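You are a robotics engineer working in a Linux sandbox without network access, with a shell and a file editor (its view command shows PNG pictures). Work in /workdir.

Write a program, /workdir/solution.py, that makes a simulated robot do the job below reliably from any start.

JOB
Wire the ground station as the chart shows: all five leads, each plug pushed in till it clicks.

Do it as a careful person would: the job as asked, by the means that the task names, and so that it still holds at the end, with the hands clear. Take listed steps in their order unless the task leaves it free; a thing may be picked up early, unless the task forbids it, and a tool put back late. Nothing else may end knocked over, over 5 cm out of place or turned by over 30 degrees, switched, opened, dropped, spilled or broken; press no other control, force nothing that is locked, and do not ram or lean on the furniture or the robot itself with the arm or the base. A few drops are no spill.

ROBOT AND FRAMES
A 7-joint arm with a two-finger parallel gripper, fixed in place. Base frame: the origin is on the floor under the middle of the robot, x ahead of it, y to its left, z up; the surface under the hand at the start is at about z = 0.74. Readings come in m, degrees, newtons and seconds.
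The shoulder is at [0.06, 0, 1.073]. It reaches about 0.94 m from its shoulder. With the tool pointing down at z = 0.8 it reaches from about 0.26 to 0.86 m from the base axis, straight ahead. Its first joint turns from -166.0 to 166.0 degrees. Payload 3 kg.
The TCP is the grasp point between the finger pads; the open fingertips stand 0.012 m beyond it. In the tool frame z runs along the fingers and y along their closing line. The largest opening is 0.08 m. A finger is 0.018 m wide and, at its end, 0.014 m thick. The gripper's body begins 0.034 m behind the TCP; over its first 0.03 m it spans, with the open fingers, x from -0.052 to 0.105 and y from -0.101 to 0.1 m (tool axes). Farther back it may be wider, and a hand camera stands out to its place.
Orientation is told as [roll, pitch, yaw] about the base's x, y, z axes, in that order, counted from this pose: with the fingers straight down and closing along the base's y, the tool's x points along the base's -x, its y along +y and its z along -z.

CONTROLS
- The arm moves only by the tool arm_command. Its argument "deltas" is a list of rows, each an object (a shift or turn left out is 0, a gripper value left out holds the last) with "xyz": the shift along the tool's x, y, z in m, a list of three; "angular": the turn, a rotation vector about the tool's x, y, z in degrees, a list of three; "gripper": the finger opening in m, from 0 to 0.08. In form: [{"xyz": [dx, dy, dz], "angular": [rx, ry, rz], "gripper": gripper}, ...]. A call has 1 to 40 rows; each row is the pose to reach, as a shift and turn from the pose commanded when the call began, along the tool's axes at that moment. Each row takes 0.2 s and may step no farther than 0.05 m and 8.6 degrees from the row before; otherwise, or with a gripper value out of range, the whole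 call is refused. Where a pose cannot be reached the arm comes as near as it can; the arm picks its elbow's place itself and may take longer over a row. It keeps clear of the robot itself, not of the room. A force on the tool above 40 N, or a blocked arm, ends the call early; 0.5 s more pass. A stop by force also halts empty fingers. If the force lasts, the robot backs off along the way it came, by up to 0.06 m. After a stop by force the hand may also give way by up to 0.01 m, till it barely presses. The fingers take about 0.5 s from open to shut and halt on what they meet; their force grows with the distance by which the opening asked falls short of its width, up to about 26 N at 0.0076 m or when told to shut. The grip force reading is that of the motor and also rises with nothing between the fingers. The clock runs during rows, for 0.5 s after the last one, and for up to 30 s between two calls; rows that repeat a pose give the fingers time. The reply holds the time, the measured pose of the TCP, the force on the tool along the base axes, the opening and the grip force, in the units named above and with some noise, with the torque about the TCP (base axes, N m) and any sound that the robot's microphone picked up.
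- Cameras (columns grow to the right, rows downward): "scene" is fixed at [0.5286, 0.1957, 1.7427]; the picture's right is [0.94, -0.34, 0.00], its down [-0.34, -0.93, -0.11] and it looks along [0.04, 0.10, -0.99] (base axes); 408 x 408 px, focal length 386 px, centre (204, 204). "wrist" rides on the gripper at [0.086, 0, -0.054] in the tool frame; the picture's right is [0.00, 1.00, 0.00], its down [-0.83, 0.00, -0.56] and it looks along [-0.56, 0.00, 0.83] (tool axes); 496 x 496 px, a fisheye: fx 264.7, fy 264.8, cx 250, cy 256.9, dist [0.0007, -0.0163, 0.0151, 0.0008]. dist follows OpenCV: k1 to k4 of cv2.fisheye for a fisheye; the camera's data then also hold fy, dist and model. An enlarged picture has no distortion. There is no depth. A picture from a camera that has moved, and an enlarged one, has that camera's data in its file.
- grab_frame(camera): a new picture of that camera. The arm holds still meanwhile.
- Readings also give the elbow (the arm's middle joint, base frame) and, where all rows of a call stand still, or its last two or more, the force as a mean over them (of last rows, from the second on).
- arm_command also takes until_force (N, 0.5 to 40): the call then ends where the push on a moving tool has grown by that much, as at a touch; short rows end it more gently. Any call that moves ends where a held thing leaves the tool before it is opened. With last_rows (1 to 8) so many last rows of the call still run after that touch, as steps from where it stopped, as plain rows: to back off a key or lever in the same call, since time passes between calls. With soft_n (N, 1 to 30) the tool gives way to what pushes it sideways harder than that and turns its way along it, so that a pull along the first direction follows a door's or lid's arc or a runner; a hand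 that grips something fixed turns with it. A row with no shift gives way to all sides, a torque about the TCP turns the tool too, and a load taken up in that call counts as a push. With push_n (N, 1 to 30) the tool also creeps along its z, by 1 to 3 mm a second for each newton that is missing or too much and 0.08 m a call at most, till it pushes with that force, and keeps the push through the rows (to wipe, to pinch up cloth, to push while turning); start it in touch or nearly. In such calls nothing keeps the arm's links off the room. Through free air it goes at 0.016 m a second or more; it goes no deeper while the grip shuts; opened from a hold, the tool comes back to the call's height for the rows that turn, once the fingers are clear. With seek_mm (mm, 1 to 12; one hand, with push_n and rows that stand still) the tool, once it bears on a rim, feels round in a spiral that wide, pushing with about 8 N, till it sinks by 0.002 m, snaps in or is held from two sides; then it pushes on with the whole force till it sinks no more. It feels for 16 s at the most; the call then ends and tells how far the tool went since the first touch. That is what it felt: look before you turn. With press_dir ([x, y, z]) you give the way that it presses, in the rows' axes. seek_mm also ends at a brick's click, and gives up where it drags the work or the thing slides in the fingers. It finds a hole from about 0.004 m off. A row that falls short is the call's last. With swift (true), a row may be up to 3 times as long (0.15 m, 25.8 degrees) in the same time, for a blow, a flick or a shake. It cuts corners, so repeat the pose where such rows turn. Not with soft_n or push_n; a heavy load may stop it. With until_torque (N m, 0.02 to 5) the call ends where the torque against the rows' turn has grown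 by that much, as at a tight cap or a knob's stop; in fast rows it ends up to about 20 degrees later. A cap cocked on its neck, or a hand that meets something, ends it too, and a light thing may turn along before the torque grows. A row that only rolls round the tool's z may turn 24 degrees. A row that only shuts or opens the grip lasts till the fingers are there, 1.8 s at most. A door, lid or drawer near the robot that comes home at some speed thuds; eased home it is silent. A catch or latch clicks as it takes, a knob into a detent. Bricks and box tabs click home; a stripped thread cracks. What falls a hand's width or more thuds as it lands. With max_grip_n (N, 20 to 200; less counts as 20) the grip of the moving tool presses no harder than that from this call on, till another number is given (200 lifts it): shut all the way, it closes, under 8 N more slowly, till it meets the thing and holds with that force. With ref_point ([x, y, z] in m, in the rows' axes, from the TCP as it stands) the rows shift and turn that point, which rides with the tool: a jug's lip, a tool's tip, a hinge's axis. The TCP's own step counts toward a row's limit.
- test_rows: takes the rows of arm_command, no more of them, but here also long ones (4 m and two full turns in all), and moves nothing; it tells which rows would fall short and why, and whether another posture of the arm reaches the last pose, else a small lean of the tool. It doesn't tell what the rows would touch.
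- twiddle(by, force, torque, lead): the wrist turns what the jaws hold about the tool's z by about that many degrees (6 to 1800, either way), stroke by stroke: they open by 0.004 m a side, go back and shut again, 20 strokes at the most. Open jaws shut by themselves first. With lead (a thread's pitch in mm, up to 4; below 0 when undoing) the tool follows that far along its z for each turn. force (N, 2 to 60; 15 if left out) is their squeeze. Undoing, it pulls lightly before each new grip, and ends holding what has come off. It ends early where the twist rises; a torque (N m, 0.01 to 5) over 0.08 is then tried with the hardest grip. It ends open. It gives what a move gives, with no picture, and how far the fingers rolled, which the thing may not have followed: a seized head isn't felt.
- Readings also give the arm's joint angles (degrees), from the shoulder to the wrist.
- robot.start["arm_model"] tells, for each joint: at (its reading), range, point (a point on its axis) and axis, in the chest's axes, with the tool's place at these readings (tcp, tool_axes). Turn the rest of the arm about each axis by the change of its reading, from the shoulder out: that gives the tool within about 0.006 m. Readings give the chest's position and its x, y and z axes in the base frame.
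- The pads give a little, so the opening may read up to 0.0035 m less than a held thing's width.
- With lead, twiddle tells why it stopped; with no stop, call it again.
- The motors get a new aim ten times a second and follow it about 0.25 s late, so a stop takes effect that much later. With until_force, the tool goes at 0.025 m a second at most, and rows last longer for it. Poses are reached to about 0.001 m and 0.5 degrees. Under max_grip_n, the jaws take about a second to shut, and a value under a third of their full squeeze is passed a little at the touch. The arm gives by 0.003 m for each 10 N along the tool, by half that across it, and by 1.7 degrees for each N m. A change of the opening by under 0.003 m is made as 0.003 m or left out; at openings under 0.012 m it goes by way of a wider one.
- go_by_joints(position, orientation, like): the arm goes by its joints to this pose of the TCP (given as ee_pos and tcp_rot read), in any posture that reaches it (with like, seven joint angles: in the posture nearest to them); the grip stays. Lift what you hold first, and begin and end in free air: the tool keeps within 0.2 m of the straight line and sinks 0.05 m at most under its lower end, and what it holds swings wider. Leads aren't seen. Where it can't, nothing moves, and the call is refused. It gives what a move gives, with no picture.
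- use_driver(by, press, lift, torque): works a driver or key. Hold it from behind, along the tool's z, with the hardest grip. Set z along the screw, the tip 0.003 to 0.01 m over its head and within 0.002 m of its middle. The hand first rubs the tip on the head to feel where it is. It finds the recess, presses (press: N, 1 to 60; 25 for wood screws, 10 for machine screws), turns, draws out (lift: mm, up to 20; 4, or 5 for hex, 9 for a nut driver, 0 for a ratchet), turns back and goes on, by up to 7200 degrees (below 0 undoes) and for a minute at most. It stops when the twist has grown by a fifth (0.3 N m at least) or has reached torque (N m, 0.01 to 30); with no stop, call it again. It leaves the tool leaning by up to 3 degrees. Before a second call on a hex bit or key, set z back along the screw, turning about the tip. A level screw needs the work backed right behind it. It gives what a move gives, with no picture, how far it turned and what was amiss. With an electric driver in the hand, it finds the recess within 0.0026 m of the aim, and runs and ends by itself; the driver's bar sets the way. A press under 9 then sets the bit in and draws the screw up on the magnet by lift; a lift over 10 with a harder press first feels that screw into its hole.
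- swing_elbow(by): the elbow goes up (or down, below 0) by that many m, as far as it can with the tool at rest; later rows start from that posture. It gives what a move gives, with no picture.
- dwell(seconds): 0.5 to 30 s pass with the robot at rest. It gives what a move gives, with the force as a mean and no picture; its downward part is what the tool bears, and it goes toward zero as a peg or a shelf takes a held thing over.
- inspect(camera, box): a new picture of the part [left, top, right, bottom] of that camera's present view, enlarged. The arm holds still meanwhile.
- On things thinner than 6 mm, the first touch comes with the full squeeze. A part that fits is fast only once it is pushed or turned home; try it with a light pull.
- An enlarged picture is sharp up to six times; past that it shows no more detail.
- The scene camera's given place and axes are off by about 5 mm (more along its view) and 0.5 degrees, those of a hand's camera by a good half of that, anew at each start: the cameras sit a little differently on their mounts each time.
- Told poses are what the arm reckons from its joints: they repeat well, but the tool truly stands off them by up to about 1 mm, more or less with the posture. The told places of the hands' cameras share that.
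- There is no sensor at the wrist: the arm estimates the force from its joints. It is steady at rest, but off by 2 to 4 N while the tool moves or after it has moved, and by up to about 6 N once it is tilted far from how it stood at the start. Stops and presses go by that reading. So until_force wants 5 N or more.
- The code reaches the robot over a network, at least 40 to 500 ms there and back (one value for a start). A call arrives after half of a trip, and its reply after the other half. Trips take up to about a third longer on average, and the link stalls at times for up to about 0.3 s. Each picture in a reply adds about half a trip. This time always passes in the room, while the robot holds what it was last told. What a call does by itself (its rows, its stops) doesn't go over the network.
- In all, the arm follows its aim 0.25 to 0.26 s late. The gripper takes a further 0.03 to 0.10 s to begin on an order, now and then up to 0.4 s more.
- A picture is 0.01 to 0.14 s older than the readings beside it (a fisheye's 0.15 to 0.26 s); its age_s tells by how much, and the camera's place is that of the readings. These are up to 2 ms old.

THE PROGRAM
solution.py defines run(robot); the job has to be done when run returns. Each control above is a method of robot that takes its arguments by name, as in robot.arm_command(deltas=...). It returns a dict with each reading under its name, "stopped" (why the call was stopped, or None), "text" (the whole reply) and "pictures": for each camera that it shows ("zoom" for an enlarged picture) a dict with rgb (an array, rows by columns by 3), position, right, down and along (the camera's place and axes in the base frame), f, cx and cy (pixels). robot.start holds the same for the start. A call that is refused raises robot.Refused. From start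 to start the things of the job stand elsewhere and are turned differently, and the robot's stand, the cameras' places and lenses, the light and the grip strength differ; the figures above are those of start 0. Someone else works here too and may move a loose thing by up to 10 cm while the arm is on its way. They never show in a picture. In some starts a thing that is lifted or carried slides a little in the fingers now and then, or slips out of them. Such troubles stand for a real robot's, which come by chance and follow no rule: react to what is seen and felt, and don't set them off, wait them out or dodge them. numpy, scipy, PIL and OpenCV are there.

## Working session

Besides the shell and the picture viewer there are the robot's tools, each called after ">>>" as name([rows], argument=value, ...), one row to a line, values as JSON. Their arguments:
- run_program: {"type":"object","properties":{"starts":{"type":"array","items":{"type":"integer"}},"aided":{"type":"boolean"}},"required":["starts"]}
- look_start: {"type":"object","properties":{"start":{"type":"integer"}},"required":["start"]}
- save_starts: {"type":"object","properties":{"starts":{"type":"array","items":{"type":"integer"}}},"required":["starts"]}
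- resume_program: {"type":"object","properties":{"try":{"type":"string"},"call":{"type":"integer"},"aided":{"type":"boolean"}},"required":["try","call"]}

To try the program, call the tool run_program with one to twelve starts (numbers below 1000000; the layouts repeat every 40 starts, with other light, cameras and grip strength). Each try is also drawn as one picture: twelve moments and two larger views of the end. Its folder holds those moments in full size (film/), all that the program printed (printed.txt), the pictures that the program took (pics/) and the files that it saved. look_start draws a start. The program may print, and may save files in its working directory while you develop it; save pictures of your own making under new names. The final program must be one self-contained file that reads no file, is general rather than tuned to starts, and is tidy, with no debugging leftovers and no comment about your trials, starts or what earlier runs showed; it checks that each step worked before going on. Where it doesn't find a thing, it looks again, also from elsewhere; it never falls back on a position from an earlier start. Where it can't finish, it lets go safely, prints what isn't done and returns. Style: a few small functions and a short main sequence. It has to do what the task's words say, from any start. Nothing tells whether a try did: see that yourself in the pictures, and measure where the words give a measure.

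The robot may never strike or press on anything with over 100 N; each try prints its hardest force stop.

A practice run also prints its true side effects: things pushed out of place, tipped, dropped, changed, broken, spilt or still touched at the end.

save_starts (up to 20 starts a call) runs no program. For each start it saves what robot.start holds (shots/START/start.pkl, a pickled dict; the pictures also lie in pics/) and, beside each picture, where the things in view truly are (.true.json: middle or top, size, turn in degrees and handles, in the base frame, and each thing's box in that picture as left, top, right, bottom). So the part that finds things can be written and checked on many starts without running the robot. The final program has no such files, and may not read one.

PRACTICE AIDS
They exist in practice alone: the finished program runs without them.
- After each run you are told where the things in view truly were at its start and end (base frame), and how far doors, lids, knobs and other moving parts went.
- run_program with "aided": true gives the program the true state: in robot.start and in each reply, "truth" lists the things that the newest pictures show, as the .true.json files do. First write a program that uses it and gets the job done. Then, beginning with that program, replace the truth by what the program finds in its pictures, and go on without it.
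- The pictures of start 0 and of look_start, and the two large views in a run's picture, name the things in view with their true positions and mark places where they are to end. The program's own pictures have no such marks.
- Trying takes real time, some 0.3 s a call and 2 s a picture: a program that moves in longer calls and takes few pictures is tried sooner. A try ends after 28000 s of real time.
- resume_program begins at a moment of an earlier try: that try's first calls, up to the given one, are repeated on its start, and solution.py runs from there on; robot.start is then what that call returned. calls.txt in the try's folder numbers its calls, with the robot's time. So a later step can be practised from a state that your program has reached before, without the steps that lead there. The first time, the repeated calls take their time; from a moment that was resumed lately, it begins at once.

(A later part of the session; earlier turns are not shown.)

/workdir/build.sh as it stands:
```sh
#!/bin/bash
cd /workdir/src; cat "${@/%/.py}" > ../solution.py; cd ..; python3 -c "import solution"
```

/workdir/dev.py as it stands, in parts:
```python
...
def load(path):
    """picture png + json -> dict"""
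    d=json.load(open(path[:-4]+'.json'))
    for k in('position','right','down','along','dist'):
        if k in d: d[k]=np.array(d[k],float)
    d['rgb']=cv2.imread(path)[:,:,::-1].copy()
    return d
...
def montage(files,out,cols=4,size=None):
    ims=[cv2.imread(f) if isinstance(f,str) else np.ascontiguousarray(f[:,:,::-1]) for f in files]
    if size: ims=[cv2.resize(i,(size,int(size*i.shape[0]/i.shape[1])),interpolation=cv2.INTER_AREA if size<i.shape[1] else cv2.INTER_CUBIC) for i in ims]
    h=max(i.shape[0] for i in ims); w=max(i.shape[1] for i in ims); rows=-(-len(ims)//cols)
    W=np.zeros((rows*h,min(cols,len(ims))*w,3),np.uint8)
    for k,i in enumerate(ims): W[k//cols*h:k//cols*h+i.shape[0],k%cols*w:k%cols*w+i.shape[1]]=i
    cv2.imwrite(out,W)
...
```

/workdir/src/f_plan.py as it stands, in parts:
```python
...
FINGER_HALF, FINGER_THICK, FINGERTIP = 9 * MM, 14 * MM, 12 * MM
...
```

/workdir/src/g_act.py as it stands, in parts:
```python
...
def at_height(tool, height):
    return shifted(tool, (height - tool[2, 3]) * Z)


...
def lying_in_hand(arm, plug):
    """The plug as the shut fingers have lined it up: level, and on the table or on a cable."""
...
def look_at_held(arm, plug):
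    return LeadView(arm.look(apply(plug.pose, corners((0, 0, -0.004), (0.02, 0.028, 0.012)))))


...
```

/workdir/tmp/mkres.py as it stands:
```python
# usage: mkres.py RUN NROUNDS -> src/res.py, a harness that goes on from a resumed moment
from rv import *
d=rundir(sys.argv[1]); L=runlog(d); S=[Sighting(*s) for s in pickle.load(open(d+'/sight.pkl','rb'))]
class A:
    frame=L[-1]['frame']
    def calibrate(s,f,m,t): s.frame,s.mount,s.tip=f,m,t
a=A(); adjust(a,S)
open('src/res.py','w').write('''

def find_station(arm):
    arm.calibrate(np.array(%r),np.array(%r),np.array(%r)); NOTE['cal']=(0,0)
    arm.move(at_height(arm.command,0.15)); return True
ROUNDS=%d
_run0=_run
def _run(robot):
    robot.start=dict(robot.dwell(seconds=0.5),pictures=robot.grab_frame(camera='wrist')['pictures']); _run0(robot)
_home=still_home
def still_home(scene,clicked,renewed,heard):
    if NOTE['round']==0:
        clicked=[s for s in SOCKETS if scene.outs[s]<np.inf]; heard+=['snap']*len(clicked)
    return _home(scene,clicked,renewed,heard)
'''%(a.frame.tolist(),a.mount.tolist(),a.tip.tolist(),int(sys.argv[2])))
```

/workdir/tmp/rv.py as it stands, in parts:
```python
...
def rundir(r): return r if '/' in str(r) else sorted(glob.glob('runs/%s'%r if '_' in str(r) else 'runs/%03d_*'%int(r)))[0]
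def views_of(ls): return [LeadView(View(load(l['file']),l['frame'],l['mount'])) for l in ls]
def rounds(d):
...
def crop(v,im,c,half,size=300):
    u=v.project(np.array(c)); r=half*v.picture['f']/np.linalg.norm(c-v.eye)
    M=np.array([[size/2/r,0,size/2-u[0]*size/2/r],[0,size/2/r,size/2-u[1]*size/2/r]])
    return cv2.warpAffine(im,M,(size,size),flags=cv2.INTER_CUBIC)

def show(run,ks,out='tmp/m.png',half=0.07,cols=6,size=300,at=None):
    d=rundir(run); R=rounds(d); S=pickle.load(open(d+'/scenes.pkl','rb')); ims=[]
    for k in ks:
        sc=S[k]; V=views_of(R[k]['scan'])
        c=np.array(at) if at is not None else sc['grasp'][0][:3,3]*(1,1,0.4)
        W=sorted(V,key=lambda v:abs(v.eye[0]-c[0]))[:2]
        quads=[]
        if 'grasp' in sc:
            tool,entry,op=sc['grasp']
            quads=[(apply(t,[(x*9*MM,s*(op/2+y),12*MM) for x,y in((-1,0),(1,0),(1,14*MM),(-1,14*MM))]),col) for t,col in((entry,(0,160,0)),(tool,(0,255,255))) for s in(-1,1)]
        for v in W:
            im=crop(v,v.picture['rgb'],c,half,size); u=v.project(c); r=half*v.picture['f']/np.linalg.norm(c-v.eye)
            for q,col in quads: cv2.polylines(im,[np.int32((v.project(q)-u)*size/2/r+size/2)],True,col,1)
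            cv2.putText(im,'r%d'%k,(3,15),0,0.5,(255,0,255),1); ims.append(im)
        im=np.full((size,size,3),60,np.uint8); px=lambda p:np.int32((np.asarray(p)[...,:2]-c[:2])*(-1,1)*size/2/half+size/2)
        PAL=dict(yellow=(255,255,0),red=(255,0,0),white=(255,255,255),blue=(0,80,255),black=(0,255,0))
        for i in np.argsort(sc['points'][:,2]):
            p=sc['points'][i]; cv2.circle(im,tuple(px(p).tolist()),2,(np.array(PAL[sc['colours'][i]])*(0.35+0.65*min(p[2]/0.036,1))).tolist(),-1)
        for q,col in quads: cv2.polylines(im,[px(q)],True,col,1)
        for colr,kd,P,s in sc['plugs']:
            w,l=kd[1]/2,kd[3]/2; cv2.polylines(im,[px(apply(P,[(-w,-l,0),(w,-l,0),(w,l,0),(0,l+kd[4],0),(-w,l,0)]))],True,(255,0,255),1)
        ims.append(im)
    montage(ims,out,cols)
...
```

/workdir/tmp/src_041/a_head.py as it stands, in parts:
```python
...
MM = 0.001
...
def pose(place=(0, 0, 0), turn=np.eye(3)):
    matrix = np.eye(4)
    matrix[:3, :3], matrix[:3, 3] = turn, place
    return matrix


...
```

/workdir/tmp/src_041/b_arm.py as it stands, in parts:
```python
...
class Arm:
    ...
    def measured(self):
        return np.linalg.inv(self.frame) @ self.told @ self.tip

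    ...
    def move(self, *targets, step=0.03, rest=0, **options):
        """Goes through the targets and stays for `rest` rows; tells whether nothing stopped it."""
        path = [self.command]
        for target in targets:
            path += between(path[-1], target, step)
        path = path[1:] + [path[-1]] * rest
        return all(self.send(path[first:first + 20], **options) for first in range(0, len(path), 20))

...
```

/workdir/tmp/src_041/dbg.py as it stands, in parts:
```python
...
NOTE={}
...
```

>>> run_program(starts=[174,175,176,177,178,180,181,182,183,185,186,188])

```text
start 174: the program ran to its end; ended at 697 s after 464 calls; force stops 0; side effects: none; picture: runs/044_start174/film.png
truly, at the start (base frame, m): yellow lead middle [0.677, 0.116, 0.742]; yellow lead plug middle [0.776, 0.108, 0.745], turned -108.0 degrees; yellow lead plug middle [0.761, 0.063, 0.745], turned -108.0 degrees; red lead middle [0.593, -0.029, 0.742]; red lead plug middle [0.705, 0.007, 0.745], turned -84.0 degrees; red lead plug middle [0.71, -0.041, 0.745], turned -85.0 degrees; white lead middle [0.66, -0.123, 0.742]; white lead plug middle [0.756, -0.09, 0.744], turned -84.0 degrees; white lead plug middle [0.76, -0.137, 0.744], turned -84.0 degrees; blue lead middle [0.65, -0.241, 0.744]; blue lead plug middle [0.759, -0.209, 0.745], turned -77.0 degrees; blue lead plug middle [0.769, -0.256, 0.745], turned -77.0 degrees; black lead middle [0.545, -0.27, 0.742]; black lead plug middle [0.642, -0.276, 0.745], turned -108.0 degrees; black lead plug middle [0.628, -0.322, 0.745], turned -108.0 degrees
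truly, at the end (base frame, m): yellow lead middle [0.711, 0.069, 0.759]; yellow lead plug middle [0.804, 0.118, 0.776], turned -90.0 degrees; yellow lead plug middle [0.804, 0.018, 0.776], turned -90.0 degrees; red lead middle [0.698, -0.027, 0.759]; red lead plug middle [0.801, 0.072, 0.776], turned -90.0 degrees; red lead plug middle [0.801, -0.127, 0.776], turned -89.0 degrees; white lead middle [0.711, -0.101, 0.759]; white lead plug middle [0.803, -0.028, 0.776], turned -90.0 degrees; white lead plug middle [0.802, -0.173, 0.776], turned -90.0 degrees; blue lead middle [0.7, -0.172, 0.758]; blue lead plug middle [0.801, -0.074, 0.776], turned -90.0 degrees; blue lead plug middle [0.801, -0.28, 0.776], turned -91.0 degrees; black lead middle [0.71, -0.277, 0.763]; black lead plug middle [0.801, -0.219, 0.776], turned -90.0 degrees; black lead plug middle [0.801, -0.332, 0.776], turned -90.0 degrees; lithium cell middle [0.785, -0.665, 0.779], turned 90.0 degrees
10 of 10 plugs have clicked home.
rounds 15 cal 35 0.11 outs [1.2, 1.5, 1.2, 0.3, 0.6, 0.8, 0.5, 1.2, 0.8, 0.6] real 974

start 175: the program ran to its end; ended at 756 s after 453 calls; force stops 1, the hardest at 40 N; side effects: none; picture: runs/044_start175/film.png
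truly, at the start (base frame, m): yellow lead middle [0.318, 0.437, 0.742]; yellow lead plug middle [0.368, 0.523, 0.745], turned -44.0 degrees; yellow lead plug middle [0.402, 0.49, 0.745], turned -44.0 degrees; red lead middle [0.37, 0.391, 0.742]; red lead plug middle [0.44, 0.486, 0.745], turned -48.0 degrees; red lead plug middle [0.472, 0.45, 0.745], turned -48.0 degrees; white lead middle [0.454, 0.289, 0.742]; white lead plug middle [0.515, 0.371, 0.744], turned -50.0 degrees; white lead plug middle [0.546, 0.333, 0.744], turned -50.0 degrees; blue lead middle [0.513, 0.22, 0.742]; blue lead plug middle [0.588, 0.31, 0.745], turned -42.0 degrees; blue lead plug middle [0.607, 0.283, 0.745], turned -48.0 degrees; black lead middle [0.627, 0.059, 0.745]; black lead plug middle [0.732, 0.046, 0.745], turned 101.0 degrees; black lead plug middle [0.698, 0.135, 0.745], turned 119.0 degrees
truly, at the end (base frame, m): yellow lead middle [0.39, 0.476, 0.762]; yellow lead plug middle [0.415, 0.582, 0.776], turned -45.0 degrees; yellow lead plug middle [0.485, 0.511, 0.776], turned -45.0 degrees; red lead middle [0.443, 0.404, 0.756]; red lead plug middle [0.445, 0.547, 0.776], turned -45.0 degrees; red lead plug middle [0.586, 0.406, 0.776], turned -45.0 degrees; white lead middle [0.503, 0.36, 0.759]; white lead plug middle [0.517, 0.477, 0.776], turned -45.0 degrees; white lead plug middle [0.619, 0.374, 0.776], turned -45.0 degrees; blue lead middle [0.547, 0.31, 0.76]; blue lead plug middle [0.548, 0.443, 0.776], turned -45.0 degrees; blue lead plug middle [0.694, 0.298, 0.776], turned -45.0 degrees; black lead middle [0.634, 0.273, 0.767]; black lead plug middle [0.731, 0.261, 0.776], turned 134.0 degrees; black lead plug middle [0.651, 0.341, 0.776], turned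 135.0 degrees; wiring chart middle [0.778, 0.514, 0.888], turned -47.0 degrees
r1 n69 2 yel (69,-68,5) h-25 s1.18 c6.0 CABLE p4 a-39 m-4 | dz 0.7 F1 gap -1.1 | park (40,-89) --
   !! short 142 [ 0.0005 -0.0093  0.0006]
   !! call 196 stopped in row 1: the force on the tool passed its limit at 40 N (the readings are from after the stop); the commanded pose is now the measured one [1.6, -0.1, 1.2]
r7 n255 8 blu (346,-86,7) h-3 s1.02 c6.1 a-3 m-10 z17 e(6,25,0) | dz 6.6 F1 gap 9.9 MISS | --
10 of 10 plugs have clicked home.
rounds 16 cal 34 0.17 outs [0.5, 0.5, 1.0, 0.4, 0.6, 0.8, 0.1, 0.5, 0.9, 1.0] real 1068

start 176: the program ran to its end; ended at 825 s after 559 calls; force stops 0; side effects: none; picture: runs/044_start176/film.png
truly, at the start (base frame, m): yellow lead middle [0.361, 0.491, 0.742]; yellow lead plug middle [0.407, 0.58, 0.745], turned -41.0 degrees; yellow lead plug middle [0.443, 0.548, 0.745], turned -41.0 degrees; red lead middle [0.392, 0.411, 0.742]; red lead plug middle [0.456, 0.51, 0.745], turned -45.0 degrees; red lead plug middle [0.49, 0.477, 0.745], turned -45.0 degrees; white lead middle [0.513, 0.311, 0.742]; white lead plug middle [0.529, 0.411, 0.744], turned -23.0 degrees; white lead plug middle [0.573, 0.392, 0.744], turned -23.0 degrees; blue lead middle [0.549, 0.219, 0.742]; blue lead plug middle [0.602, 0.324, 0.745], turned -39.0 degrees; blue lead plug middle [0.639, 0.294, 0.745], turned -39.0 degrees; black lead middle [0.703, 0.159, 0.742]; black lead plug middle [0.706, 0.256, 0.745], turned -16.0 degrees; black lead plug middle [0.752, 0.243, 0.745], turned -16.0 degrees
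truly, at the end (base frame, m): yellow lead middle [0.42, 0.514, 0.764]; yellow lead plug middle [0.45, 0.617, 0.776], turned -45.0 degrees; yellow lead plug middle [0.521, 0.546, 0.776], turned -45.0 degrees; red lead middle [0.478, 0.438, 0.757]; red lead plug middle [0.48, 0.582, 0.775], turned -45.0 degrees; red lead plug middle [0.621, 0.441, 0.775], turned -45.0 degrees; white lead middle [0.538, 0.397, 0.759]; white lead plug middle [0.552, 0.513, 0.776], turned -45.0 degrees; white lead plug middle [0.654, 0.41, 0.776], turned -45.0 degrees; blue lead middle [0.583, 0.335, 0.759]; blue lead plug middle [0.583, 0.479, 0.776], turned -45.0 degrees; blue lead plug middle [0.729, 0.333, 0.776], turned -46.0 degrees; black lead middle [0.706, 0.284, 0.798]; black lead plug middle [0.686, 0.376, 0.776], turned -45.0 degrees; black lead plug middle [0.766, 0.296, 0.776], turned -45.0 degrees; lithium cell middle [0.99, 0.049, 0.779], turned 135.0 degrees
   !! short 248 [ 0.0009 -0.0098 -0.0014]
r9 n325 8 blu (358,-100,5) h-47 s1.05 c3.1 a-3 e(-29,1,13) | dz 0.3 F0 gap -0.9 | own 0.96 oth 0.01 sag 0.00 pus -1.8 sag 0.00 pus 1.8 OK
10 of 10 plugs have clicked home.
rounds 17 cal 35 0.12 outs [1.8, 1.8, 2.3, 1.4, 0.5, 2.0, inf, 1.4, 1.1, inf] real 1154

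start 177: the program ran to its end; ended at 719 s after 439 calls; force stops 0; side effects: none; picture: runs/044_start177/film.png
truly, at the start (base frame, m): yellow lead middle [0.252, 0.553, 0.742]; yellow lead plug middle [0.306, 0.637, 0.745], turned -47.0 degrees; yellow lead plug middle [0.339, 0.602, 0.745], turned -47.0 degrees; red lead middle [0.286, 0.448, 0.742]; red lead plug middle [0.377, 0.523, 0.745], turned -63.0 degrees; red lead plug middle [0.399, 0.48, 0.745], turned -63.0 degrees; white lead middle [0.378, 0.359, 0.742]; white lead plug middle [0.424, 0.45, 0.744], turned -40.0 degrees; white lead plug middle [0.46, 0.418, 0.744], turned -40.0 degrees; blue lead middle [0.504, 0.264, 0.745]; blue lead plug middle [0.523, 0.376, 0.745], turned -16.0 degrees; blue lead plug middle [0.569, 0.363, 0.745], turned -16.0 degrees; black lead middle [0.487, 0.197, 0.742]; black lead plug middle [0.549, 0.273, 0.745], turned -53.0 degrees; black lead plug middle [0.578, 0.235, 0.745], turned -53.0 degrees
truly, at the end (base frame, m): yellow lead middle [0.313, 0.551, 0.759]; yellow lead plug middle [0.344, 0.652, 0.776], turned -45.0 degrees; yellow lead plug middle [0.415, 0.582, 0.776], turned -45.0 degrees; red lead middle [0.371, 0.474, 0.758]; red lead plug middle [0.374, 0.617, 0.776], turned -45.0 degrees; red lead plug middle [0.515, 0.477, 0.775], turned -45.0 degrees; white lead middle [0.433, 0.431, 0.759]; white lead plug middle [0.446, 0.548, 0.776], turned -45.0 degrees; white lead plug middle [0.548, 0.445, 0.776], turned -45.0 degrees; blue lead middle [0.479, 0.37, 0.759]; blue lead plug middle [0.477, 0.514, 0.776], turned -45.0 degrees; blue lead plug middle [0.623, 0.368, 0.776], turned -46.0 degrees; black lead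 middle [0.556, 0.307, 0.759]; black lead plug middle [0.58, 0.412, 0.776], turned -45.0 degrees; black lead plug middle [0.66, 0.332, 0.776], turned -45.0 degrees; lithium cell middle [0.884, 0.085, 0.779], turned 135.0 degrees
r7 n264 3 whi (199,-90,5) h35 s1.08 c2.9 a-3 e(-29,5,11) | dz 0.3 F-1 gap -1.0 | own 0.63 oth 0.28 park (170,-109) --
10 of 10 plugs have clicked home.
rounds 15 cal 35 0.15 outs [0.8, 1.0, 0.8, 0.5, 0.5, 0.5, 0.5, 0.5, 0.5, 0.8] real 1023

start 178: the program ran to its end; ended at 682 s after 520 calls; force stops 0; side effects: none; picture: runs/044_start178/film.png
truly, at the start (base frame, m): yellow lead middle [0.319, 0.518, 0.742]; yellow lead plug middle [0.366, 0.605, 0.745], turned -42.0 degrees; yellow lead plug middle [0.402, 0.573, 0.745], turned -42.0 degrees; red lead middle [0.371, 0.414, 0.742]; red lead plug middle [0.428, 0.517, 0.745], turned -41.0 degrees; red lead plug middle [0.465, 0.485, 0.745], turned -41.0 degrees; white lead middle [0.463, 0.359, 0.742]; white lead plug middle [0.488, 0.457, 0.744], turned -28.0 degrees; white lead plug middle [0.53, 0.434, 0.744], turned -28.0 degrees; blue lead middle [0.56, 0.263, 0.744]; blue lead plug middle [0.589, 0.376, 0.745], turned -26.0 degrees; blue lead plug middle [0.632, 0.355, 0.745], turned -27.0 degrees; black lead middle [0.58, 0.207, 0.742]; black lead plug middle [0.643, 0.281, 0.745], turned -53.0 degrees; black lead plug middle [0.671, 0.243, 0.745], turned -54.0 degrees
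truly, at the end (base frame, m): yellow lead middle [0.383, 0.552, 0.759]; yellow lead plug middle [0.415, 0.652, 0.776], turned -45.0 degrees; yellow lead plug middle [0.485, 0.582, 0.776], turned -45.0 degrees; red lead middle [0.438, 0.48, 0.759]; red lead plug middle [0.445, 0.617, 0.776], turned -45.0 degrees; red lead plug middle [0.586, 0.477, 0.776], turned -45.0 degrees; white lead middle [0.502, 0.432, 0.759]; white lead plug middle [0.517, 0.548, 0.776], turned -45.0 degrees; white lead plug middle [0.619, 0.445, 0.776], turned -45.0 degrees; blue lead middle [0.549, 0.369, 0.757]; blue lead plug middle [0.548, 0.514, 0.776], turned -45.0 degrees; blue lead plug middle [0.693, 0.368, 0.776], turned -45.0 degrees; black lead middle [0.626, 0.307, 0.762]; black lead plug middle [0.651, 0.412, 0.776], turned -45.0 degrees; black lead plug middle [0.731, 0.332, 0.776], turned -45.0 degrees; lithium cell middle [0.955, 0.085, 0.779], turned 135.0 degrees
r5 n200 7 bla (391,-41,4) h13 s0.75 c6.8 CABLE a-59 m4 | dz 0.7 F2 gap -1.7 | park (420,-99) --
r6 n223 7 bla (380,-112,5) h55 s1.12 c0.3 a-3 | dz 0.5 F0 gap -1.1 | bac 19.6 own 0.99 oth 0.01 sag 0.00 dep -8.2 sag 0.00 dep -7.8 sag 0.00 dep -12.5 sag 0.00 dep -12.3 sag 0.00 dep -7.9 sag 0.00 dep -7.5 pus -2.7 OK
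10 of 10 plugs have clicked home.
rounds 16 cal 33 0.17 outs [1.8, 1.8, 1.8, 0.8, 0.5, 1.2, 0.5, 0.8, 1.2, 0.5] real 1045

start 180: the program ran to its end; ended at 615 s after 439 calls; force stops 0; side effects: none; picture: runs/044_start180/film.png
truly, at the start (base frame, m): yellow lead middle [0.288, 0.505, 0.742]; yellow lead plug middle [0.33, 0.596, 0.745], turned -39.0 degrees; yellow lead plug middle [0.367, 0.566, 0.745], turned -39.0 degrees; red lead middle [0.319, 0.436, 0.742]; red lead plug middle [0.394, 0.527, 0.745], turned -52.0 degrees; red lead plug middle [0.424, 0.489, 0.745], turned -52.0 degrees; white lead middle [0.397, 0.372, 0.742]; white lead plug middle [0.446, 0.461, 0.744], turned -42.0 degrees; white lead plug middle [0.481, 0.429, 0.744], turned -42.0 degrees; blue lead middle [0.443, 0.259, 0.742]; blue lead plug middle [0.507, 0.358, 0.745], turned -45.0 degrees; blue lead plug middle [0.541, 0.324, 0.745], turned -45.0 degrees; black lead middle [0.566, 0.206, 0.742]; black lead plug middle [0.586, 0.302, 0.745], turned -25.0 degrees; black lead plug middle [0.629, 0.281, 0.745], turned -25.0 degrees
truly, at the end (base frame, m): yellow lead middle [0.312, 0.552, 0.759]; yellow lead plug middle [0.344, 0.652, 0.776], turned -45.0 degrees; yellow lead plug middle [0.415, 0.582, 0.776], turned -45.0 degrees; red lead middle [0.368, 0.482, 0.757]; red lead plug middle [0.374, 0.617, 0.776], turned -45.0 degrees; red lead plug middle [0.515, 0.477, 0.775], turned -45.0 degrees; white lead middle [0.43, 0.434, 0.758]; white lead plug middle [0.446, 0.548, 0.776], turned -45.0 degrees; white lead plug middle [0.548, 0.445, 0.776], turned -45.0 degrees; blue lead middle [0.477, 0.369, 0.755]; blue lead plug middle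 [0.477, 0.514, 0.775], turned -44.0 degrees; blue lead plug middle [0.623, 0.368, 0.774], turned -45.0 degrees; black lead middle [0.556, 0.307, 0.759]; black lead plug middle [0.58, 0.412, 0.775], turned -45.0 degrees; black lead plug middle [0.66, 0.332, 0.775], turned -45.0 degrees; wiring chart middle [0.712, 0.603, 0.888], turned -54.0 degrees
10 of 10 plugs have clicked home.
rounds 14 cal 33 0.16 outs [1.5, 1.5, 2.3, 0.6, 0.5, 2.3, 0.5, 1.5, 1.1, 0.8] real 934

start 181: the program ran to its end; ended at 891 s after 513 calls; force stops 0; side effects: none; picture: runs/044_start181/film.png
truly, at the start (base frame, m): yellow lead middle [0.35, 0.441, 0.744]; yellow lead plug middle [0.422, 0.522, 0.745], turned -50.0 degrees; yellow lead plug middle [0.436, 0.47, 0.745], turned -51.0 degrees; red lead middle [0.358, 0.375, 0.743]; red lead plug middle [0.454, 0.418, 0.746], turned -87.0 degrees; red lead plug middle [0.484, 0.385, 0.745], turned -75.0 degrees; white lead middle [0.482, 0.255, 0.742]; white lead plug middle [0.539, 0.34, 0.744], turned -47.0 degrees; white lead plug middle [0.571, 0.305, 0.744], turned -47.0 degrees; blue lead middle [0.506, 0.178, 0.742]; blue lead plug middle [0.595, 0.255, 0.745], turned -61.0 degrees; blue lead plug middle [0.618, 0.213, 0.745], turned -61.0 degrees; black lead middle [0.621, 0.08, 0.742]; black lead plug middle [0.674, 0.162, 0.745], turned -46.0 degrees; black lead plug middle [0.707, 0.127, 0.745], turned -46.0 degrees
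truly, at the end (base frame, m): yellow lead middle [0.418, 0.446, 0.759]; yellow lead plug middle [0.45, 0.546, 0.776], turned -45.0 degrees; yellow lead plug middle [0.521, 0.476, 0.776], turned -45.0 degrees; red lead middle [0.473, 0.386, 0.756]; red lead plug middle [0.48, 0.511, 0.776], turned -44.0 degrees; red lead plug middle [0.621, 0.371, 0.776], turned -45.0 degrees; white lead middle [0.54, 0.324, 0.76]; white lead plug middle [0.552, 0.442, 0.776], turned -45.0 degrees; white lead plug middle [0.654, 0.339, 0.776], turned -45.0 degrees; blue lead middle [0.584, 0.264, 0.758]; blue lead plug middle [0.584, 0.408, 0.776], turned -45.0 degrees; blue lead plug middle [0.729, 0.262, 0.776], turned -46.0 degrees; black lead middle [0.662, 0.201, 0.758]; black lead plug middle [0.686, 0.306, 0.776], turned -45.0 degrees; black lead plug middle [0.766, 0.226, 0.775], turned -45.0 degrees; lithium cell middle [0.99, -0.021, 0.779], turned 135.0 degrees
r5 n199 7 bla (390,-44,3) h15 s0.79 c6.8 CABLE a-60 m4 | dz 0.4 F0 gap -1.3 | park (420,-99) --
r7 n255 3 whi (212,-37,5) h33 s1.05 c6.5 CABLE p4 a-47 l3 | dz -0.3 F2 gap -1.5 | park (249,-79) --
r10 n339 5 red (145,-98,5) h-28 s0.95 c7.2 CABLE p4 a-69 m-4 | dz 0.0 F0 gap -1.2 | park (120,-159) --
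r12 n396 1 red (147,-60,7) h-51 s1.08 c7.1 CABLE p-4 a-40 m8 l6 z18 | dz 0.7 F0 gap -1.2 | park (140,-109) lif 1.00 --
10 of 10 plugs have clicked home.
rounds 18 cal 33 0.10 outs [0.5, 0.2, 0.5, 0.3, 0.5, 0.4, 0.1, 0.5, 0.5, 0.8] real 1234

start 182: the program ran to its end; ended at 833 s after 476 calls; force stops 0; side effects: none; picture: runs/044_start182/film.png
truly, at the start (base frame, m): yellow lead middle [0.263, 0.502, 0.742]; yellow lead plug middle [0.329, 0.576, 0.745], turned -56.0 degrees; yellow lead plug middle [0.356, 0.536, 0.745], turned -56.0 degrees; red lead middle [0.357, 0.43, 0.742]; red lead plug middle [0.437, 0.516, 0.745], turned -54.0 degrees; red lead plug middle [0.465, 0.477, 0.745], turned -54.0 degrees; white lead middle [0.439, 0.318, 0.742]; white lead plug middle [0.481, 0.411, 0.744], turned -37.0 degrees; white lead plug middle [0.519, 0.381, 0.744], turned -37.0 degrees; blue lead middle [0.564, 0.22, 0.744]; blue lead plug middle [0.552, 0.337, 0.745], turned -6.0 degrees; blue lead plug middle [0.606, 0.331, 0.746], turned -11.0 degrees; black lead middle [0.592, 0.216, 0.745]; black lead plug middle [0.675, 0.261, 0.745], turned -77.0 degrees; black lead plug middle [0.693, 0.218, 0.745], turned -78.0 degrees
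truly, at the end (base frame, m): yellow lead middle [0.348, 0.516, 0.759]; yellow lead plug middle [0.379, 0.617, 0.776], turned -45.0 degrees; yellow lead plug middle [0.45, 0.546, 0.776], turned -45.0 degrees; red lead middle [0.406, 0.439, 0.758]; red lead plug middle [0.409, 0.582, 0.776], turned -45.0 degrees; red lead plug middle [0.55, 0.441, 0.775], turned -45.0 degrees; white lead middle [0.472, 0.393, 0.759]; white lead plug middle [0.481, 0.513, 0.776], turned -45.0 degrees; white lead plug middle [0.583, 0.409, 0.776], turned -45.0 degrees; blue lead middle [0.515, 0.334, 0.755]; blue lead plug middle [0.512, 0.479, 0.775], turned -45.0 degrees; blue lead plug middle [0.658, 0.333, 0.776], turned -45.0 degrees; black lead middle [0.59, 0.274, 0.759]; black lead plug middle [0.615, 0.376, 0.775], turned -45.0 degrees; black lead plug middle [0.695, 0.296, 0.776], turned -44.0 degrees; lithium cell middle [0.919, 0.049, 0.779], turned 135.0 degrees
r9 n331 7 bla (402,-32,5) h5 s0.88 c6.8 CABLE a-60 m4 | dz 0.2 F0 gap -1.2 | park (410,-109) --
10 of 10 plugs have clicked home.
rounds 17 cal 35 0.15 outs [0.5, 0.5, 0.5, 0.5, 0.8, 0.5, 0.6, 0.3, 0.5, 0.7] real 1164

start 183: the program ran to its end; ended at 763 s after 530 calls; force stops 0; side effects: none; picture: runs/044_start183/film.png
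truly, at the start (base frame, m): yellow lead middle [0.333, 0.573, 0.742]; yellow lead plug middle [0.39, 0.655, 0.745], turned -49.0 degrees; yellow lead plug middle [0.422, 0.618, 0.745], turned -49.0 degrees; red lead middle [0.394, 0.468, 0.742]; red lead plug middle [0.452, 0.571, 0.745], turned -41.0 degrees; red lead plug middle [0.488, 0.539, 0.745], turned -41.0 degrees; white lead middle [0.506, 0.422, 0.742]; white lead plug middle [0.546, 0.516, 0.744], turned -36.0 degrees; white lead plug middle [0.584, 0.487, 0.744], turned -36.0 degrees; blue lead middle [0.528, 0.347, 0.742]; blue lead plug middle [0.614, 0.426, 0.745], turned -60.0 degrees; blue lead plug middle [0.639, 0.384, 0.745], turned -60.0 degrees; black lead middle [0.575, 0.228, 0.742]; black lead plug middle [0.64, 0.301, 0.745], turned -56.0 degrees; black lead plug middle [0.667, 0.262, 0.745], turned -56.0 degrees
truly, at the end (base frame, m): yellow lead middle [0.42, 0.585, 0.76]; yellow lead plug middle [0.45, 0.688, 0.776], turned -45.0 degrees; yellow lead plug middle [0.521, 0.617, 0.776], turned -45.0 degrees; red lead middle [0.478, 0.51, 0.758]; red lead plug middle [0.48, 0.653, 0.775], turned -45.0 degrees; red lead plug middle [0.621, 0.512, 0.776], turned -45.0 degrees; white lead middle [0.537, 0.468, 0.759]; white lead plug middle [0.552, 0.583, 0.776], turned -45.0 degrees; white lead plug middle [0.654, 0.48, 0.776], turned -46.0 degrees; blue lead middle [0.585, 0.405, 0.758]; blue lead plug middle [0.583, 0.549, 0.776], turned -45.0 degrees; blue lead plug middle [0.729, 0.404, 0.776], turned -45.0 degrees; black lead middle [0.663, 0.342, 0.758]; black lead plug middle [0.686, 0.447, 0.775], turned -45.0 degrees; black lead plug middle [0.766, 0.367, 0.776], turned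 -45.0 degrees; lithium cell middle [0.99, 0.12, 0.779], turned 135.0 degrees
r5 n195 5 red (141,-78,4) h-26 s1.16 c2.0 a-3 e(-6,-12,4) | dz 0.5 F-1 gap -1.1 | bac 19.6 own 0.88 oth 0.00 sag 0.00 dep -7.7 sag 0.00 dep -7.9 sag 0.00 dep -12.2 sag 0.00 dep -7.8 sag 0.00 dep -7.7 sag 0.00 dep -7.4 pus -0.12 OK
r7 n307 2 yel (51,-38,4) h-8 s1.02 c7.2 CABLE p4 a-69 m-4 | dz 0.3 F0 gap -0.9 | park (30,-99) --
r10 n391 7 bla (360,-88,2) h45 s0.99 c0.4 a-3 l3 | dz 0.1 F-0 gap -0.8 | own 0.59 oth 0.37 park (340,-79) --
10 of 10 plugs have clicked home.
rounds 16 cal 35 0.14 outs [1.2, 1.5, 1.0, 0.9, 1.0, 1.2, 0.8, 1.5, 0.9, 2.3] real 1167

start 185: the program ran to its end; ended at 786 s after 476 calls; force stops 0; side effects: none; picture: runs/044_start185/film.png
truly, at the start (base frame, m): yellow lead middle [0.321, 0.559, 0.742]; yellow lead plug middle [0.377, 0.641, 0.745], turned -48.0 degrees; yellow lead plug middle [0.409, 0.606, 0.745], turned -48.0 degrees; red lead middle [0.397, 0.488, 0.742]; red lead plug middle [0.493, 0.556, 0.745], turned -67.0 degrees; red lead plug middle [0.512, 0.512, 0.745], turned -67.0 degrees; white lead middle [0.534, 0.394, 0.742]; white lead plug middle [0.554, 0.494, 0.744], turned -25.0 degrees; white lead plug middle [0.597, 0.473, 0.744], turned -25.0 degrees; blue lead middle [0.621, 0.31, 0.742]; blue lead plug middle [0.657, 0.422, 0.745], turned -29.0 degrees; blue lead plug middle [0.699, 0.398, 0.745], turned -29.0 degrees; black lead middle [0.669, 0.258, 0.742]; black lead plug middle [0.716, 0.344, 0.745], turned -43.0 degrees; black lead plug middle [0.752, 0.311, 0.745], turned -43.0 degrees
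truly, at the end (base frame, m): yellow lead middle [0.418, 0.587, 0.759]; yellow lead plug middle [0.45, 0.688, 0.776], turned -45.0 degrees; yellow lead plug middle [0.521, 0.617, 0.776], turned -45.0 degrees; red lead middle [0.476, 0.513, 0.756]; red lead plug middle [0.48, 0.653, 0.776], turned -45.0 degrees; red lead plug middle [0.621, 0.512, 0.775], turned -44.0 degrees; white lead middle [0.54, 0.464, 0.762]; white lead plug middle [0.552, 0.583, 0.775], turned -43.0 degrees; white lead plug middle [0.654, 0.48, 0.776], turned -45.0 degrees; blue lead middle [0.582, 0.409, 0.754]; blue lead plug middle [0.583, 0.549, 0.776], turned -45.0 degrees; blue lead plug middle [0.729, 0.404, 0.776], turned -45.0 degrees; black lead middle [0.662, 0.342, 0.76]; black lead plug middle [0.686, 0.447, 0.776], turned -45.0 degrees; black lead plug middle [0.766, 0.367, 0.776], turned -45.0 degrees; wiring chart middle [0.803, 0.705, 0.888], turned -48.0 degrees
r3 n137 7 bla (416,-28,5) h-3 s1.00 c6.8 CABLE p6 a-49 m4 | dz 0.6 F2 gap -1.6 | park (420,-99) --
r10 n350 3 whi (210,-74,7) h24 s0.94 c8.6 CABLE p8 a-36 e(27,12,8) | dz 0.1 F1 gap -1.6 | park (230,-59) --
10 of 10 plugs have clicked home.
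rounds 16 cal 35 0.13 outs [0.5, 0.3, 1.0, 1.0, 0.7, 0.8, 0.5, 1.2, 0.8, 3.5] real 1180

start 186: the program ran to its end; ended at 952 s after 626 calls; force stops 0; side effects: none; picture: runs/044_start186/film.png
truly, at the start (base frame, m): yellow lead middle [0.291, 0.504, 0.742]; yellow lead plug middle [0.347, 0.586, 0.745], turned -48.0 degrees; yellow lead plug middle [0.379, 0.551, 0.745], turned -48.0 degrees; red lead middle [0.398, 0.422, 0.742]; red lead plug middle [0.423, 0.537, 0.745], turned -24.0 degrees; red lead plug middle [0.467, 0.517, 0.745], turned -24.0 degrees; white lead middle [0.46, 0.374, 0.742]; white lead plug middle [0.526, 0.453, 0.744], turned -55.0 degrees; white lead plug middle [0.552, 0.412, 0.744], turned -49.0 degrees; blue lead middle [0.422, 0.282, 0.743]; blue lead plug middle [0.467, 0.393, 0.746], turned -36.0 degrees; blue lead plug middle [0.515, 0.355, 0.745], turned -39.0 degrees; black lead middle [0.601, 0.223, 0.742]; black lead plug middle [0.669, 0.293, 0.745], turned -58.0 degrees; black lead plug middle [0.694, 0.252, 0.745], turned -58.0 degrees
truly, at the end (base frame, m): yellow lead middle [0.382, 0.552, 0.76]; yellow lead plug middle [0.415, 0.652, 0.776], turned -45.0 degrees; yellow lead plug middle [0.485, 0.582, 0.776], turned -45.0 degrees; red lead middle [0.443, 0.473, 0.757]; red lead plug middle [0.445, 0.617, 0.775], turned -46.0 degrees; red lead plug middle [0.586, 0.477, 0.775], turned -45.0 degrees; white lead middle [0.505, 0.43, 0.759]; white lead plug middle [0.517, 0.548, 0.776], turned -45.0 degrees; white lead plug middle [0.619, 0.445, 0.775], turned -45.0 degrees; blue lead middle [0.55, 0.369, 0.76]; blue lead plug middle [0.548, 0.514, 0.777], turned -45.0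 degrees; blue lead plug middle [0.694, 0.368, 0.776], turned -45.0 degrees; black lead middle [0.627, 0.307, 0.758]; black lead plug middle [0.651, 0.412, 0.775], turned -45.0 degrees; black lead plug middle [0.73, 0.332, 0.775], turned -44.0 degrees; wiring chart middle [0.792, 0.594, 0.888], turned -45.0 degrees
r1 n70 7 bla (420,-26,5) h-6 s1.15 c6.0 CABLE p3 a-40 | dz 0.6 F1 gap -1.1 | park (409,-59) --
   !! call 168 stopped in row 7: the held thing left the tool; the commanded pose is now the measured one [0.4, 1.0, 0.5]
r4 n161 2 yel (67,-80,5) h-29 s1.20 c5.6 a-3 z17 e(-12,-22,0) | dz 0.8 F0 gap -1.2 | own 0.77 oth 0.00 --
r5 n182 2 yel (109,-67,12) h-40 s0.84 c6.8 CABLE p-5 a-60 m-4 z17 | dz 0.3 F2 gap -1.1 | park (49,-89) lif 1.00 --
r8 n275 1 red (94,-84,4) h40 s1.05 c2.9 a-3 e(16,-19,4) | dz 0.2 F2 gap -0.9 | bac 33.5 own 0.89 oth 0.00 sag 0.00 dep -7.9 sag 0.00 dep -7.8 sag 0.00 dep -11.5 sag 0.00 dep -7.3 pus 4.3 OK
r12 n434 4 blu (214,-140,9) h55 s0.95 c6.8 CABLE p4 a-60 m8 | dz 0.8 F3 gap -1.1 | park (240,-180) <pop@442> --
r14 n489 4 blu (218,-140,8) h53 s0.92 c7.9 CABLE a-79 m24 | dz 0.9 F3 gap -1.1 | park (240,-119) --
10 of 10 plugs have clicked home.
rounds 20 cal 34 0.17 outs [1.0, 1.8, 1.8, 1.4, 0.9, 1.8, 0.1, 0.8, 0.8, 1.8] real 1376

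start 188: the program ran to its end; ended at 1791 s after 1232 calls; force stops 1, the hardest at 40 N; side effects: none; picture: runs/044_start188/film.png
truly, at the start (base frame, m): yellow lead middle [0.597, 0.06, 0.742]; yellow lead plug middle [0.694, 0.084, 0.745], turned -90.0 degrees; yellow lead plug middle [0.694, 0.035, 0.745], turned -90.0 degrees; red lead middle [0.646, -0.012, 0.742]; red lead plug middle [0.76, 0.016, 0.745], turned -88.0 degrees; red lead plug middle [0.762, -0.032, 0.745], turned -88.0 degrees; white lead middle [0.579, -0.035, 0.743]; white lead plug middle [0.679, -0.016, 0.744], turned -93.0 degrees; white lead plug middle [0.676, -0.064, 0.744], turned -93.0 degrees; blue lead middle [0.639, -0.257, 0.744]; blue lead plug middle [0.744, -0.203, 0.745], turned -75.0 degrees; blue lead plug middle [0.754, -0.25, 0.745], turned -76.0 degrees; black lead middle [0.637, -0.32, 0.744]; black lead plug middle [0.733, -0.308, 0.745], turned -95.0 degrees; black lead plug middle [0.73, -0.352, 0.745], turned -95.0 degrees
truly, at the end (base frame, m): yellow lead middle [0.711, 0.071, 0.759]; yellow lead plug middle [0.804, 0.118, 0.776], turned -90.0 degrees; yellow lead plug middle [0.804, 0.018, 0.776], turned -90.0 degrees; red lead middle [0.698, -0.026, 0.759]; red lead plug middle [0.801, 0.072, 0.776], turned -90.0 degrees; red lead plug middle [0.801, -0.127, 0.776], turned -90.0 degrees; white lead middle [0.71, -0.1, 0.763]; white lead plug middle [0.803, -0.028, 0.776], turned -90.0 degrees; white lead plug middle [0.802, -0.173, 0.776], turned -90.0 degrees; blue lead middle [0.701, -0.18, 0.758]; blue lead plug middle [0.801, -0.074, 0.776], turned -90.0 degrees; blue lead plug middle [0.801, -0.28, 0.776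], turned -90.0 degrees; black lead middle [0.755, -0.274, 0.775]; black lead plug middle [0.801, -0.219, 0.776], turned -99.0 degrees; black lead plug middle [0.801, -0.332, 0.776], turned -90.0 degrees; lithium cell middle [0.785, -0.665, 0.779], turned 90.0 degrees
437,-40,8) h-44 s0.86 c17.9 CABLE p-9 a-61 m20 z26 e(-5,-12,0) | dz 1.1 F0 gap -0.2 | park (499,-79) --
r16 n478 7 bla (426,-32,9) h-21 s0.68 c16.3 CABLE p-17 a-86 m-64 z23 e(-25,-2,0) | dz -0.1 F0 gap -1.1 | park (490,-59) lif 1.00 <pop@487> --
r17 n502 8 blu (416,-33,6) h-9 s0.88 c6.0 CABLE a-40 | dz 0.3 F1 gap -1.8 | park (410,-59) --
r19 n555 7 bla (458,-42,10) h-56 s1.02 c6.4 CABLE p-18 a-53 m-4 z32 | dz 0.1 F-0 gap -2.1 | park (490,-79) lif 1.00 --
r20 n580 7 bla (480,-97,9) h-40 s0.77 c2.9 p-22 a-4 fla 15.4 gap -0.70 f -1.3 | dz 2.7 F-1 gap -1.2 | own 0.56 oth 0.01 sag 0.00 dep -7.4 pus -8.1 sag 0.00 dep -6.8 pus -4.6 sag 0.00 dep -7.1 pus -6.8 sag 0.00 dep -7.5 pus -5.9 sag 0.00 dep -7.3 pus -6.6 sag 0.00 dep -5.8 pus -4.2 sag 0.00 dep -7.0 pus -6.0 park (510,-119) --
r21 n686 7 bla (499,-126,11) h-82 s0.89 c0.4 p-25 a-3 fla 13.2 gap -0.40 f 1.7 | dz 0.4 F0 gap -1.2 | own 0.70 oth 0.00 sag 0.00 dep -6.5 pus -4.7 sag 0.00 dep -6.9 pus -3.9 sag 0.00 dep -7.0 pus -6.3 sag 0.00 dep -6.2 pus -3.2 sag 0.00 dep -6.0 pus -3.9 sag 0.00 dep -5.3 pus -4.0 sag 0.00 dep -7.0 pus -5.8 park (480,-169) --
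r22 n795 7 bla (477,-158,14) h-136 s0.82 c3.4 p-38 a-1 m20 fla 18.3 gap -1.4 f 1.7 | dz 5.7 F-0 gap -1.4 | own 0.79 oth 0.00 sag 0.00 dep -6.2 pus -6.6 sag 0.00 dep -5.8 pus -4.8 sag 0.00 dep -6.0 pus -4.8 sag 0.00 dep -6.1 pus -5.0 sag 0.00 dep -5.3 pus -4.3 sag 0.00 dep -5.2 pus -3.3 sag 0.00 dep -5.2 pus -3.9 park (530,-129) --
   !! call 910 stopped in row 7: the force on the tool passed its limit at 40 N (the readings are from after the stop); the commanded pose is now the measured one [0.1, 0.0, 1.4]
r23 n903 7 bla (498,-120,13) h-87 s0.84 c1.5 p-32 a-2 fla 13.0 gap -0.40 f 1.4 | dz 0.3 F1 gap -1.2 | own 0.95 oth 0.00 sag 0.00 dep -5.1 pus -5.4 sag 0.00 dep -4.2 pus -3.0 sag 0.00 dep -5.1 pus -3.8 sag 0.00 dep -5.3 pus -4.4 sag 0.00 dep -5.0 pus -2.8 sag 0.00 dep -4.8 pus -1.9 sag 0.00 dep -5.1 pus -4.6 park (450,-170) --
r24 n1009 7 bla (456,-159,14) h-162 s0.73 c3.9 p-35 a-1 m350 fla 13.0 gap -0.20 f 12.3 | dz 0.3 F1 gap -1.2 | own 0.95 oth 0.00 sag 0.00 dep -6.2 pus -3.2 sag 0.00 dep -5.0 pus -3.2 sag 0.00 dep -5.0 pus -0.26 sag 0.00 dep -4.6 pus 0.92 park (455,-189) --
r25 n1087 7 bla (453,-172,9) h169 s0.90 c0.3 p-24 a-4 fla 13.2 gap -0.40 f 7.0 | dz 2.2 F-1 gap -1.2 | own 0.96 oth 0.00 sag 0.00 dep -4.9 pus 0.16 park (480,-169) --
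10 of 10 plugs have clicked home.
rounds 31 cal 34 0.17 outs [1.0, 1.0, 1.2, 0.5, 0.5, 0.8, 0.1, 0.8, 0.4, 1.2] real 2695
```

```bash
cd /workdir && sed -n '9,17p;26,28p' runs/044_start188/lines.txt | cut -c1-170; cat > tmp/t_k5.py <<'E'
from rv import *
ims=[]
run='044_start188'; R=rounds(run)
for k in (20,21,23,24,25,26):
    o=R[k]['other']
    V=views_of(R[k]['scan']); S=pickle.load(open(rundir(run)+'/scenes.pkl','rb')); c=S[k]['grasp'][0][:3,3]*(1,1,0.4)
    v=sorted(V,key=lambda v:abs(v.eye[0]-c[0]))[1]; ims.append(crop(v,v.picture['rgb'],c,0.06,260))
    for l in (o[:2]+[o[-1]]):
        im=load(l['file'])['rgb']; im=cv2.resize(im,(260,260)); cv2.putText(im,'r%d %d gap %.1f'%(k,l['n'],l['gap']*1e3),(3,15),0,0.5,(255,0,255),1); ims.append(im)
montage(ims,'tmp/m.png',8)
E
./py tmp/t_k5.py
```

```text
r8 n288 6 whi (215,-148,6) h-55 s1.13 c2.3 p3 a-3 e(-2,-15,12) | dz -0.1 F-1 gap -0.9 | own 0.91 oth 0.00 sag 0.00 pus 1.5 OK
r9 n320 9 bla (442,-120,6) h-45 s1.25 c6.0 CABLE p7 a-39 m-4 | dz 0.7 F1 gap -1.8 | park (440,-140) --
r10 n343 9 bla (454,-137,6) h-48 s1.28 c1.8 p4 a-2 l10 | dz 0.3 F1 gap -1.4 | own 1.00 oth 0.00 sag 1.10 dep -6.6 pus 2.0 OK
r11 n374 7 bla (442,-59,8) h-59 s0.80 c11.8 CABLE p-19 a-80 m8 z26 | dz 0.7 F-0 gap -0.9 | park (460,-99) --
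r12 n397 7 bla (439,-54,8) h-59 s1.00 c6.4 CABLE p-12 a-55 m16 z45 | dz -0.0 F1 gap -4.0 MISS | --
r13 n417 7 bla (439,-54,9) h-56 s0.95 c14.8 CABLE p-14 a-108 m-28 z20 e(-25,-2,0) | dz 0.1 F1 gap -4.0 MISS | --
r14 n437 7 bla (400,-155,6) h119 s0.70 c4.2 a-3 | dz 0.6 F-0 gap -8.4 MISS | --
r15 n457 7 bla (437,-40,8) h-44 s0.86 c17.9 CABLE p-9 a-61 m20 z26 e(-5,-12,0) | dz 1.1 F0 gap -0.2 | park (499,-79) --
r16 n478 7 bla (426,-32,9) h-21 s0.68 c16.3 CABLE p-17 a-86 m-64 z23 e(-25,-2,0) | dz -0.1 F0 gap -1.1 | park (490,-59) lif 1.00 <pop@487> --
r25 n1087 7 bla (453,-172,9) h169 s0.90 c0.3 p-24 a-4 fla 13.2 gap -0.40 f 7.0 | dz 2.2 F-1 gap -1.2 | own 0.96 oth 0.00 sag 0.00 dep -4.9 pus 0.16 park (480,-169) --
r26 n1130 7 bla (462,-155,4) h142 s1.12 c0.2 a-3 | dz 0.3 F-1 gap -1.4 | own 0.98 oth 0.00 sag 0.00 dep -6.1 pus 2.9 OK
r27 n1166 PRESS 7 out 0.5 pus -0.05 OK
```

View /workdir/tmp/m.png

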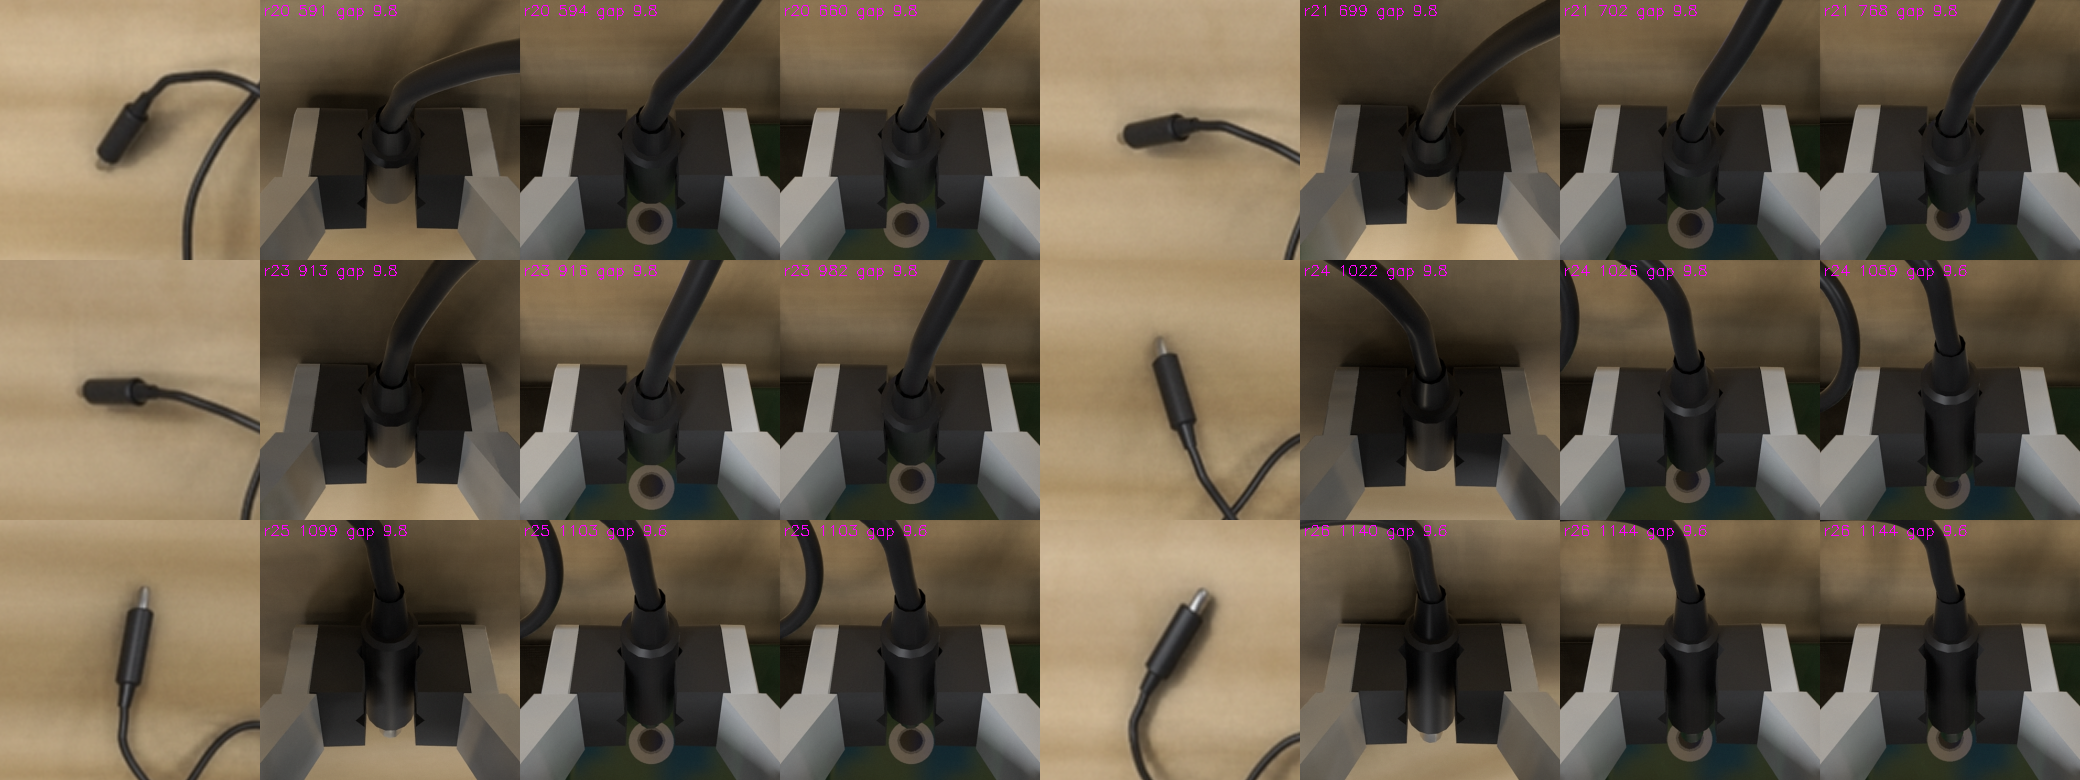

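```bash
cd /workdir && ./py tmp/mkres.py 044_start188 1 && cat > src/xflat.py <<'E'

def snap(arm,plug,tag):
    NOTE['tag']=tag; look_at_held(arm,lying_in_hand(arm,plug._replace(pose=pose(plug.pose[:3,3]*(1,1,0)+0.005*Z)))); print(tag,'z %.1f gap %.1f'%(arm.measured[2,3]*1e3,arm.gap*1e3),arm.reading['wrist_force'],arm.reading['finger_force'])
def flatten(arm, plug):
    low = arm.command
    snap(arm,plug,'low')
    arm.move(at_height(low, max(plug.pose[2, 3] + FINGERTIP - DEEP, low[2, 3])))
    arm.move(arm.command, grip=GRIP(plug))
    snap(arm,plug,'held')
    arm.move(at_height(low, FINGERTIP - 5 * MM), step=0.002, until_force=16)
    snap(arm,plug,'pressed')
    arm.move(at_height(arm.command, arm.measured[2, 3]))
DEEP=4*MM; GRIP=lambda plug: plug.kind.width-1.5*MM
PROBES=PROBES[:2]
E
./build.sh a_head b_arm c_station d_survey e_leads f_plan g_act dbg dbg2 verbose res xflat
```

```text
(no output)
```

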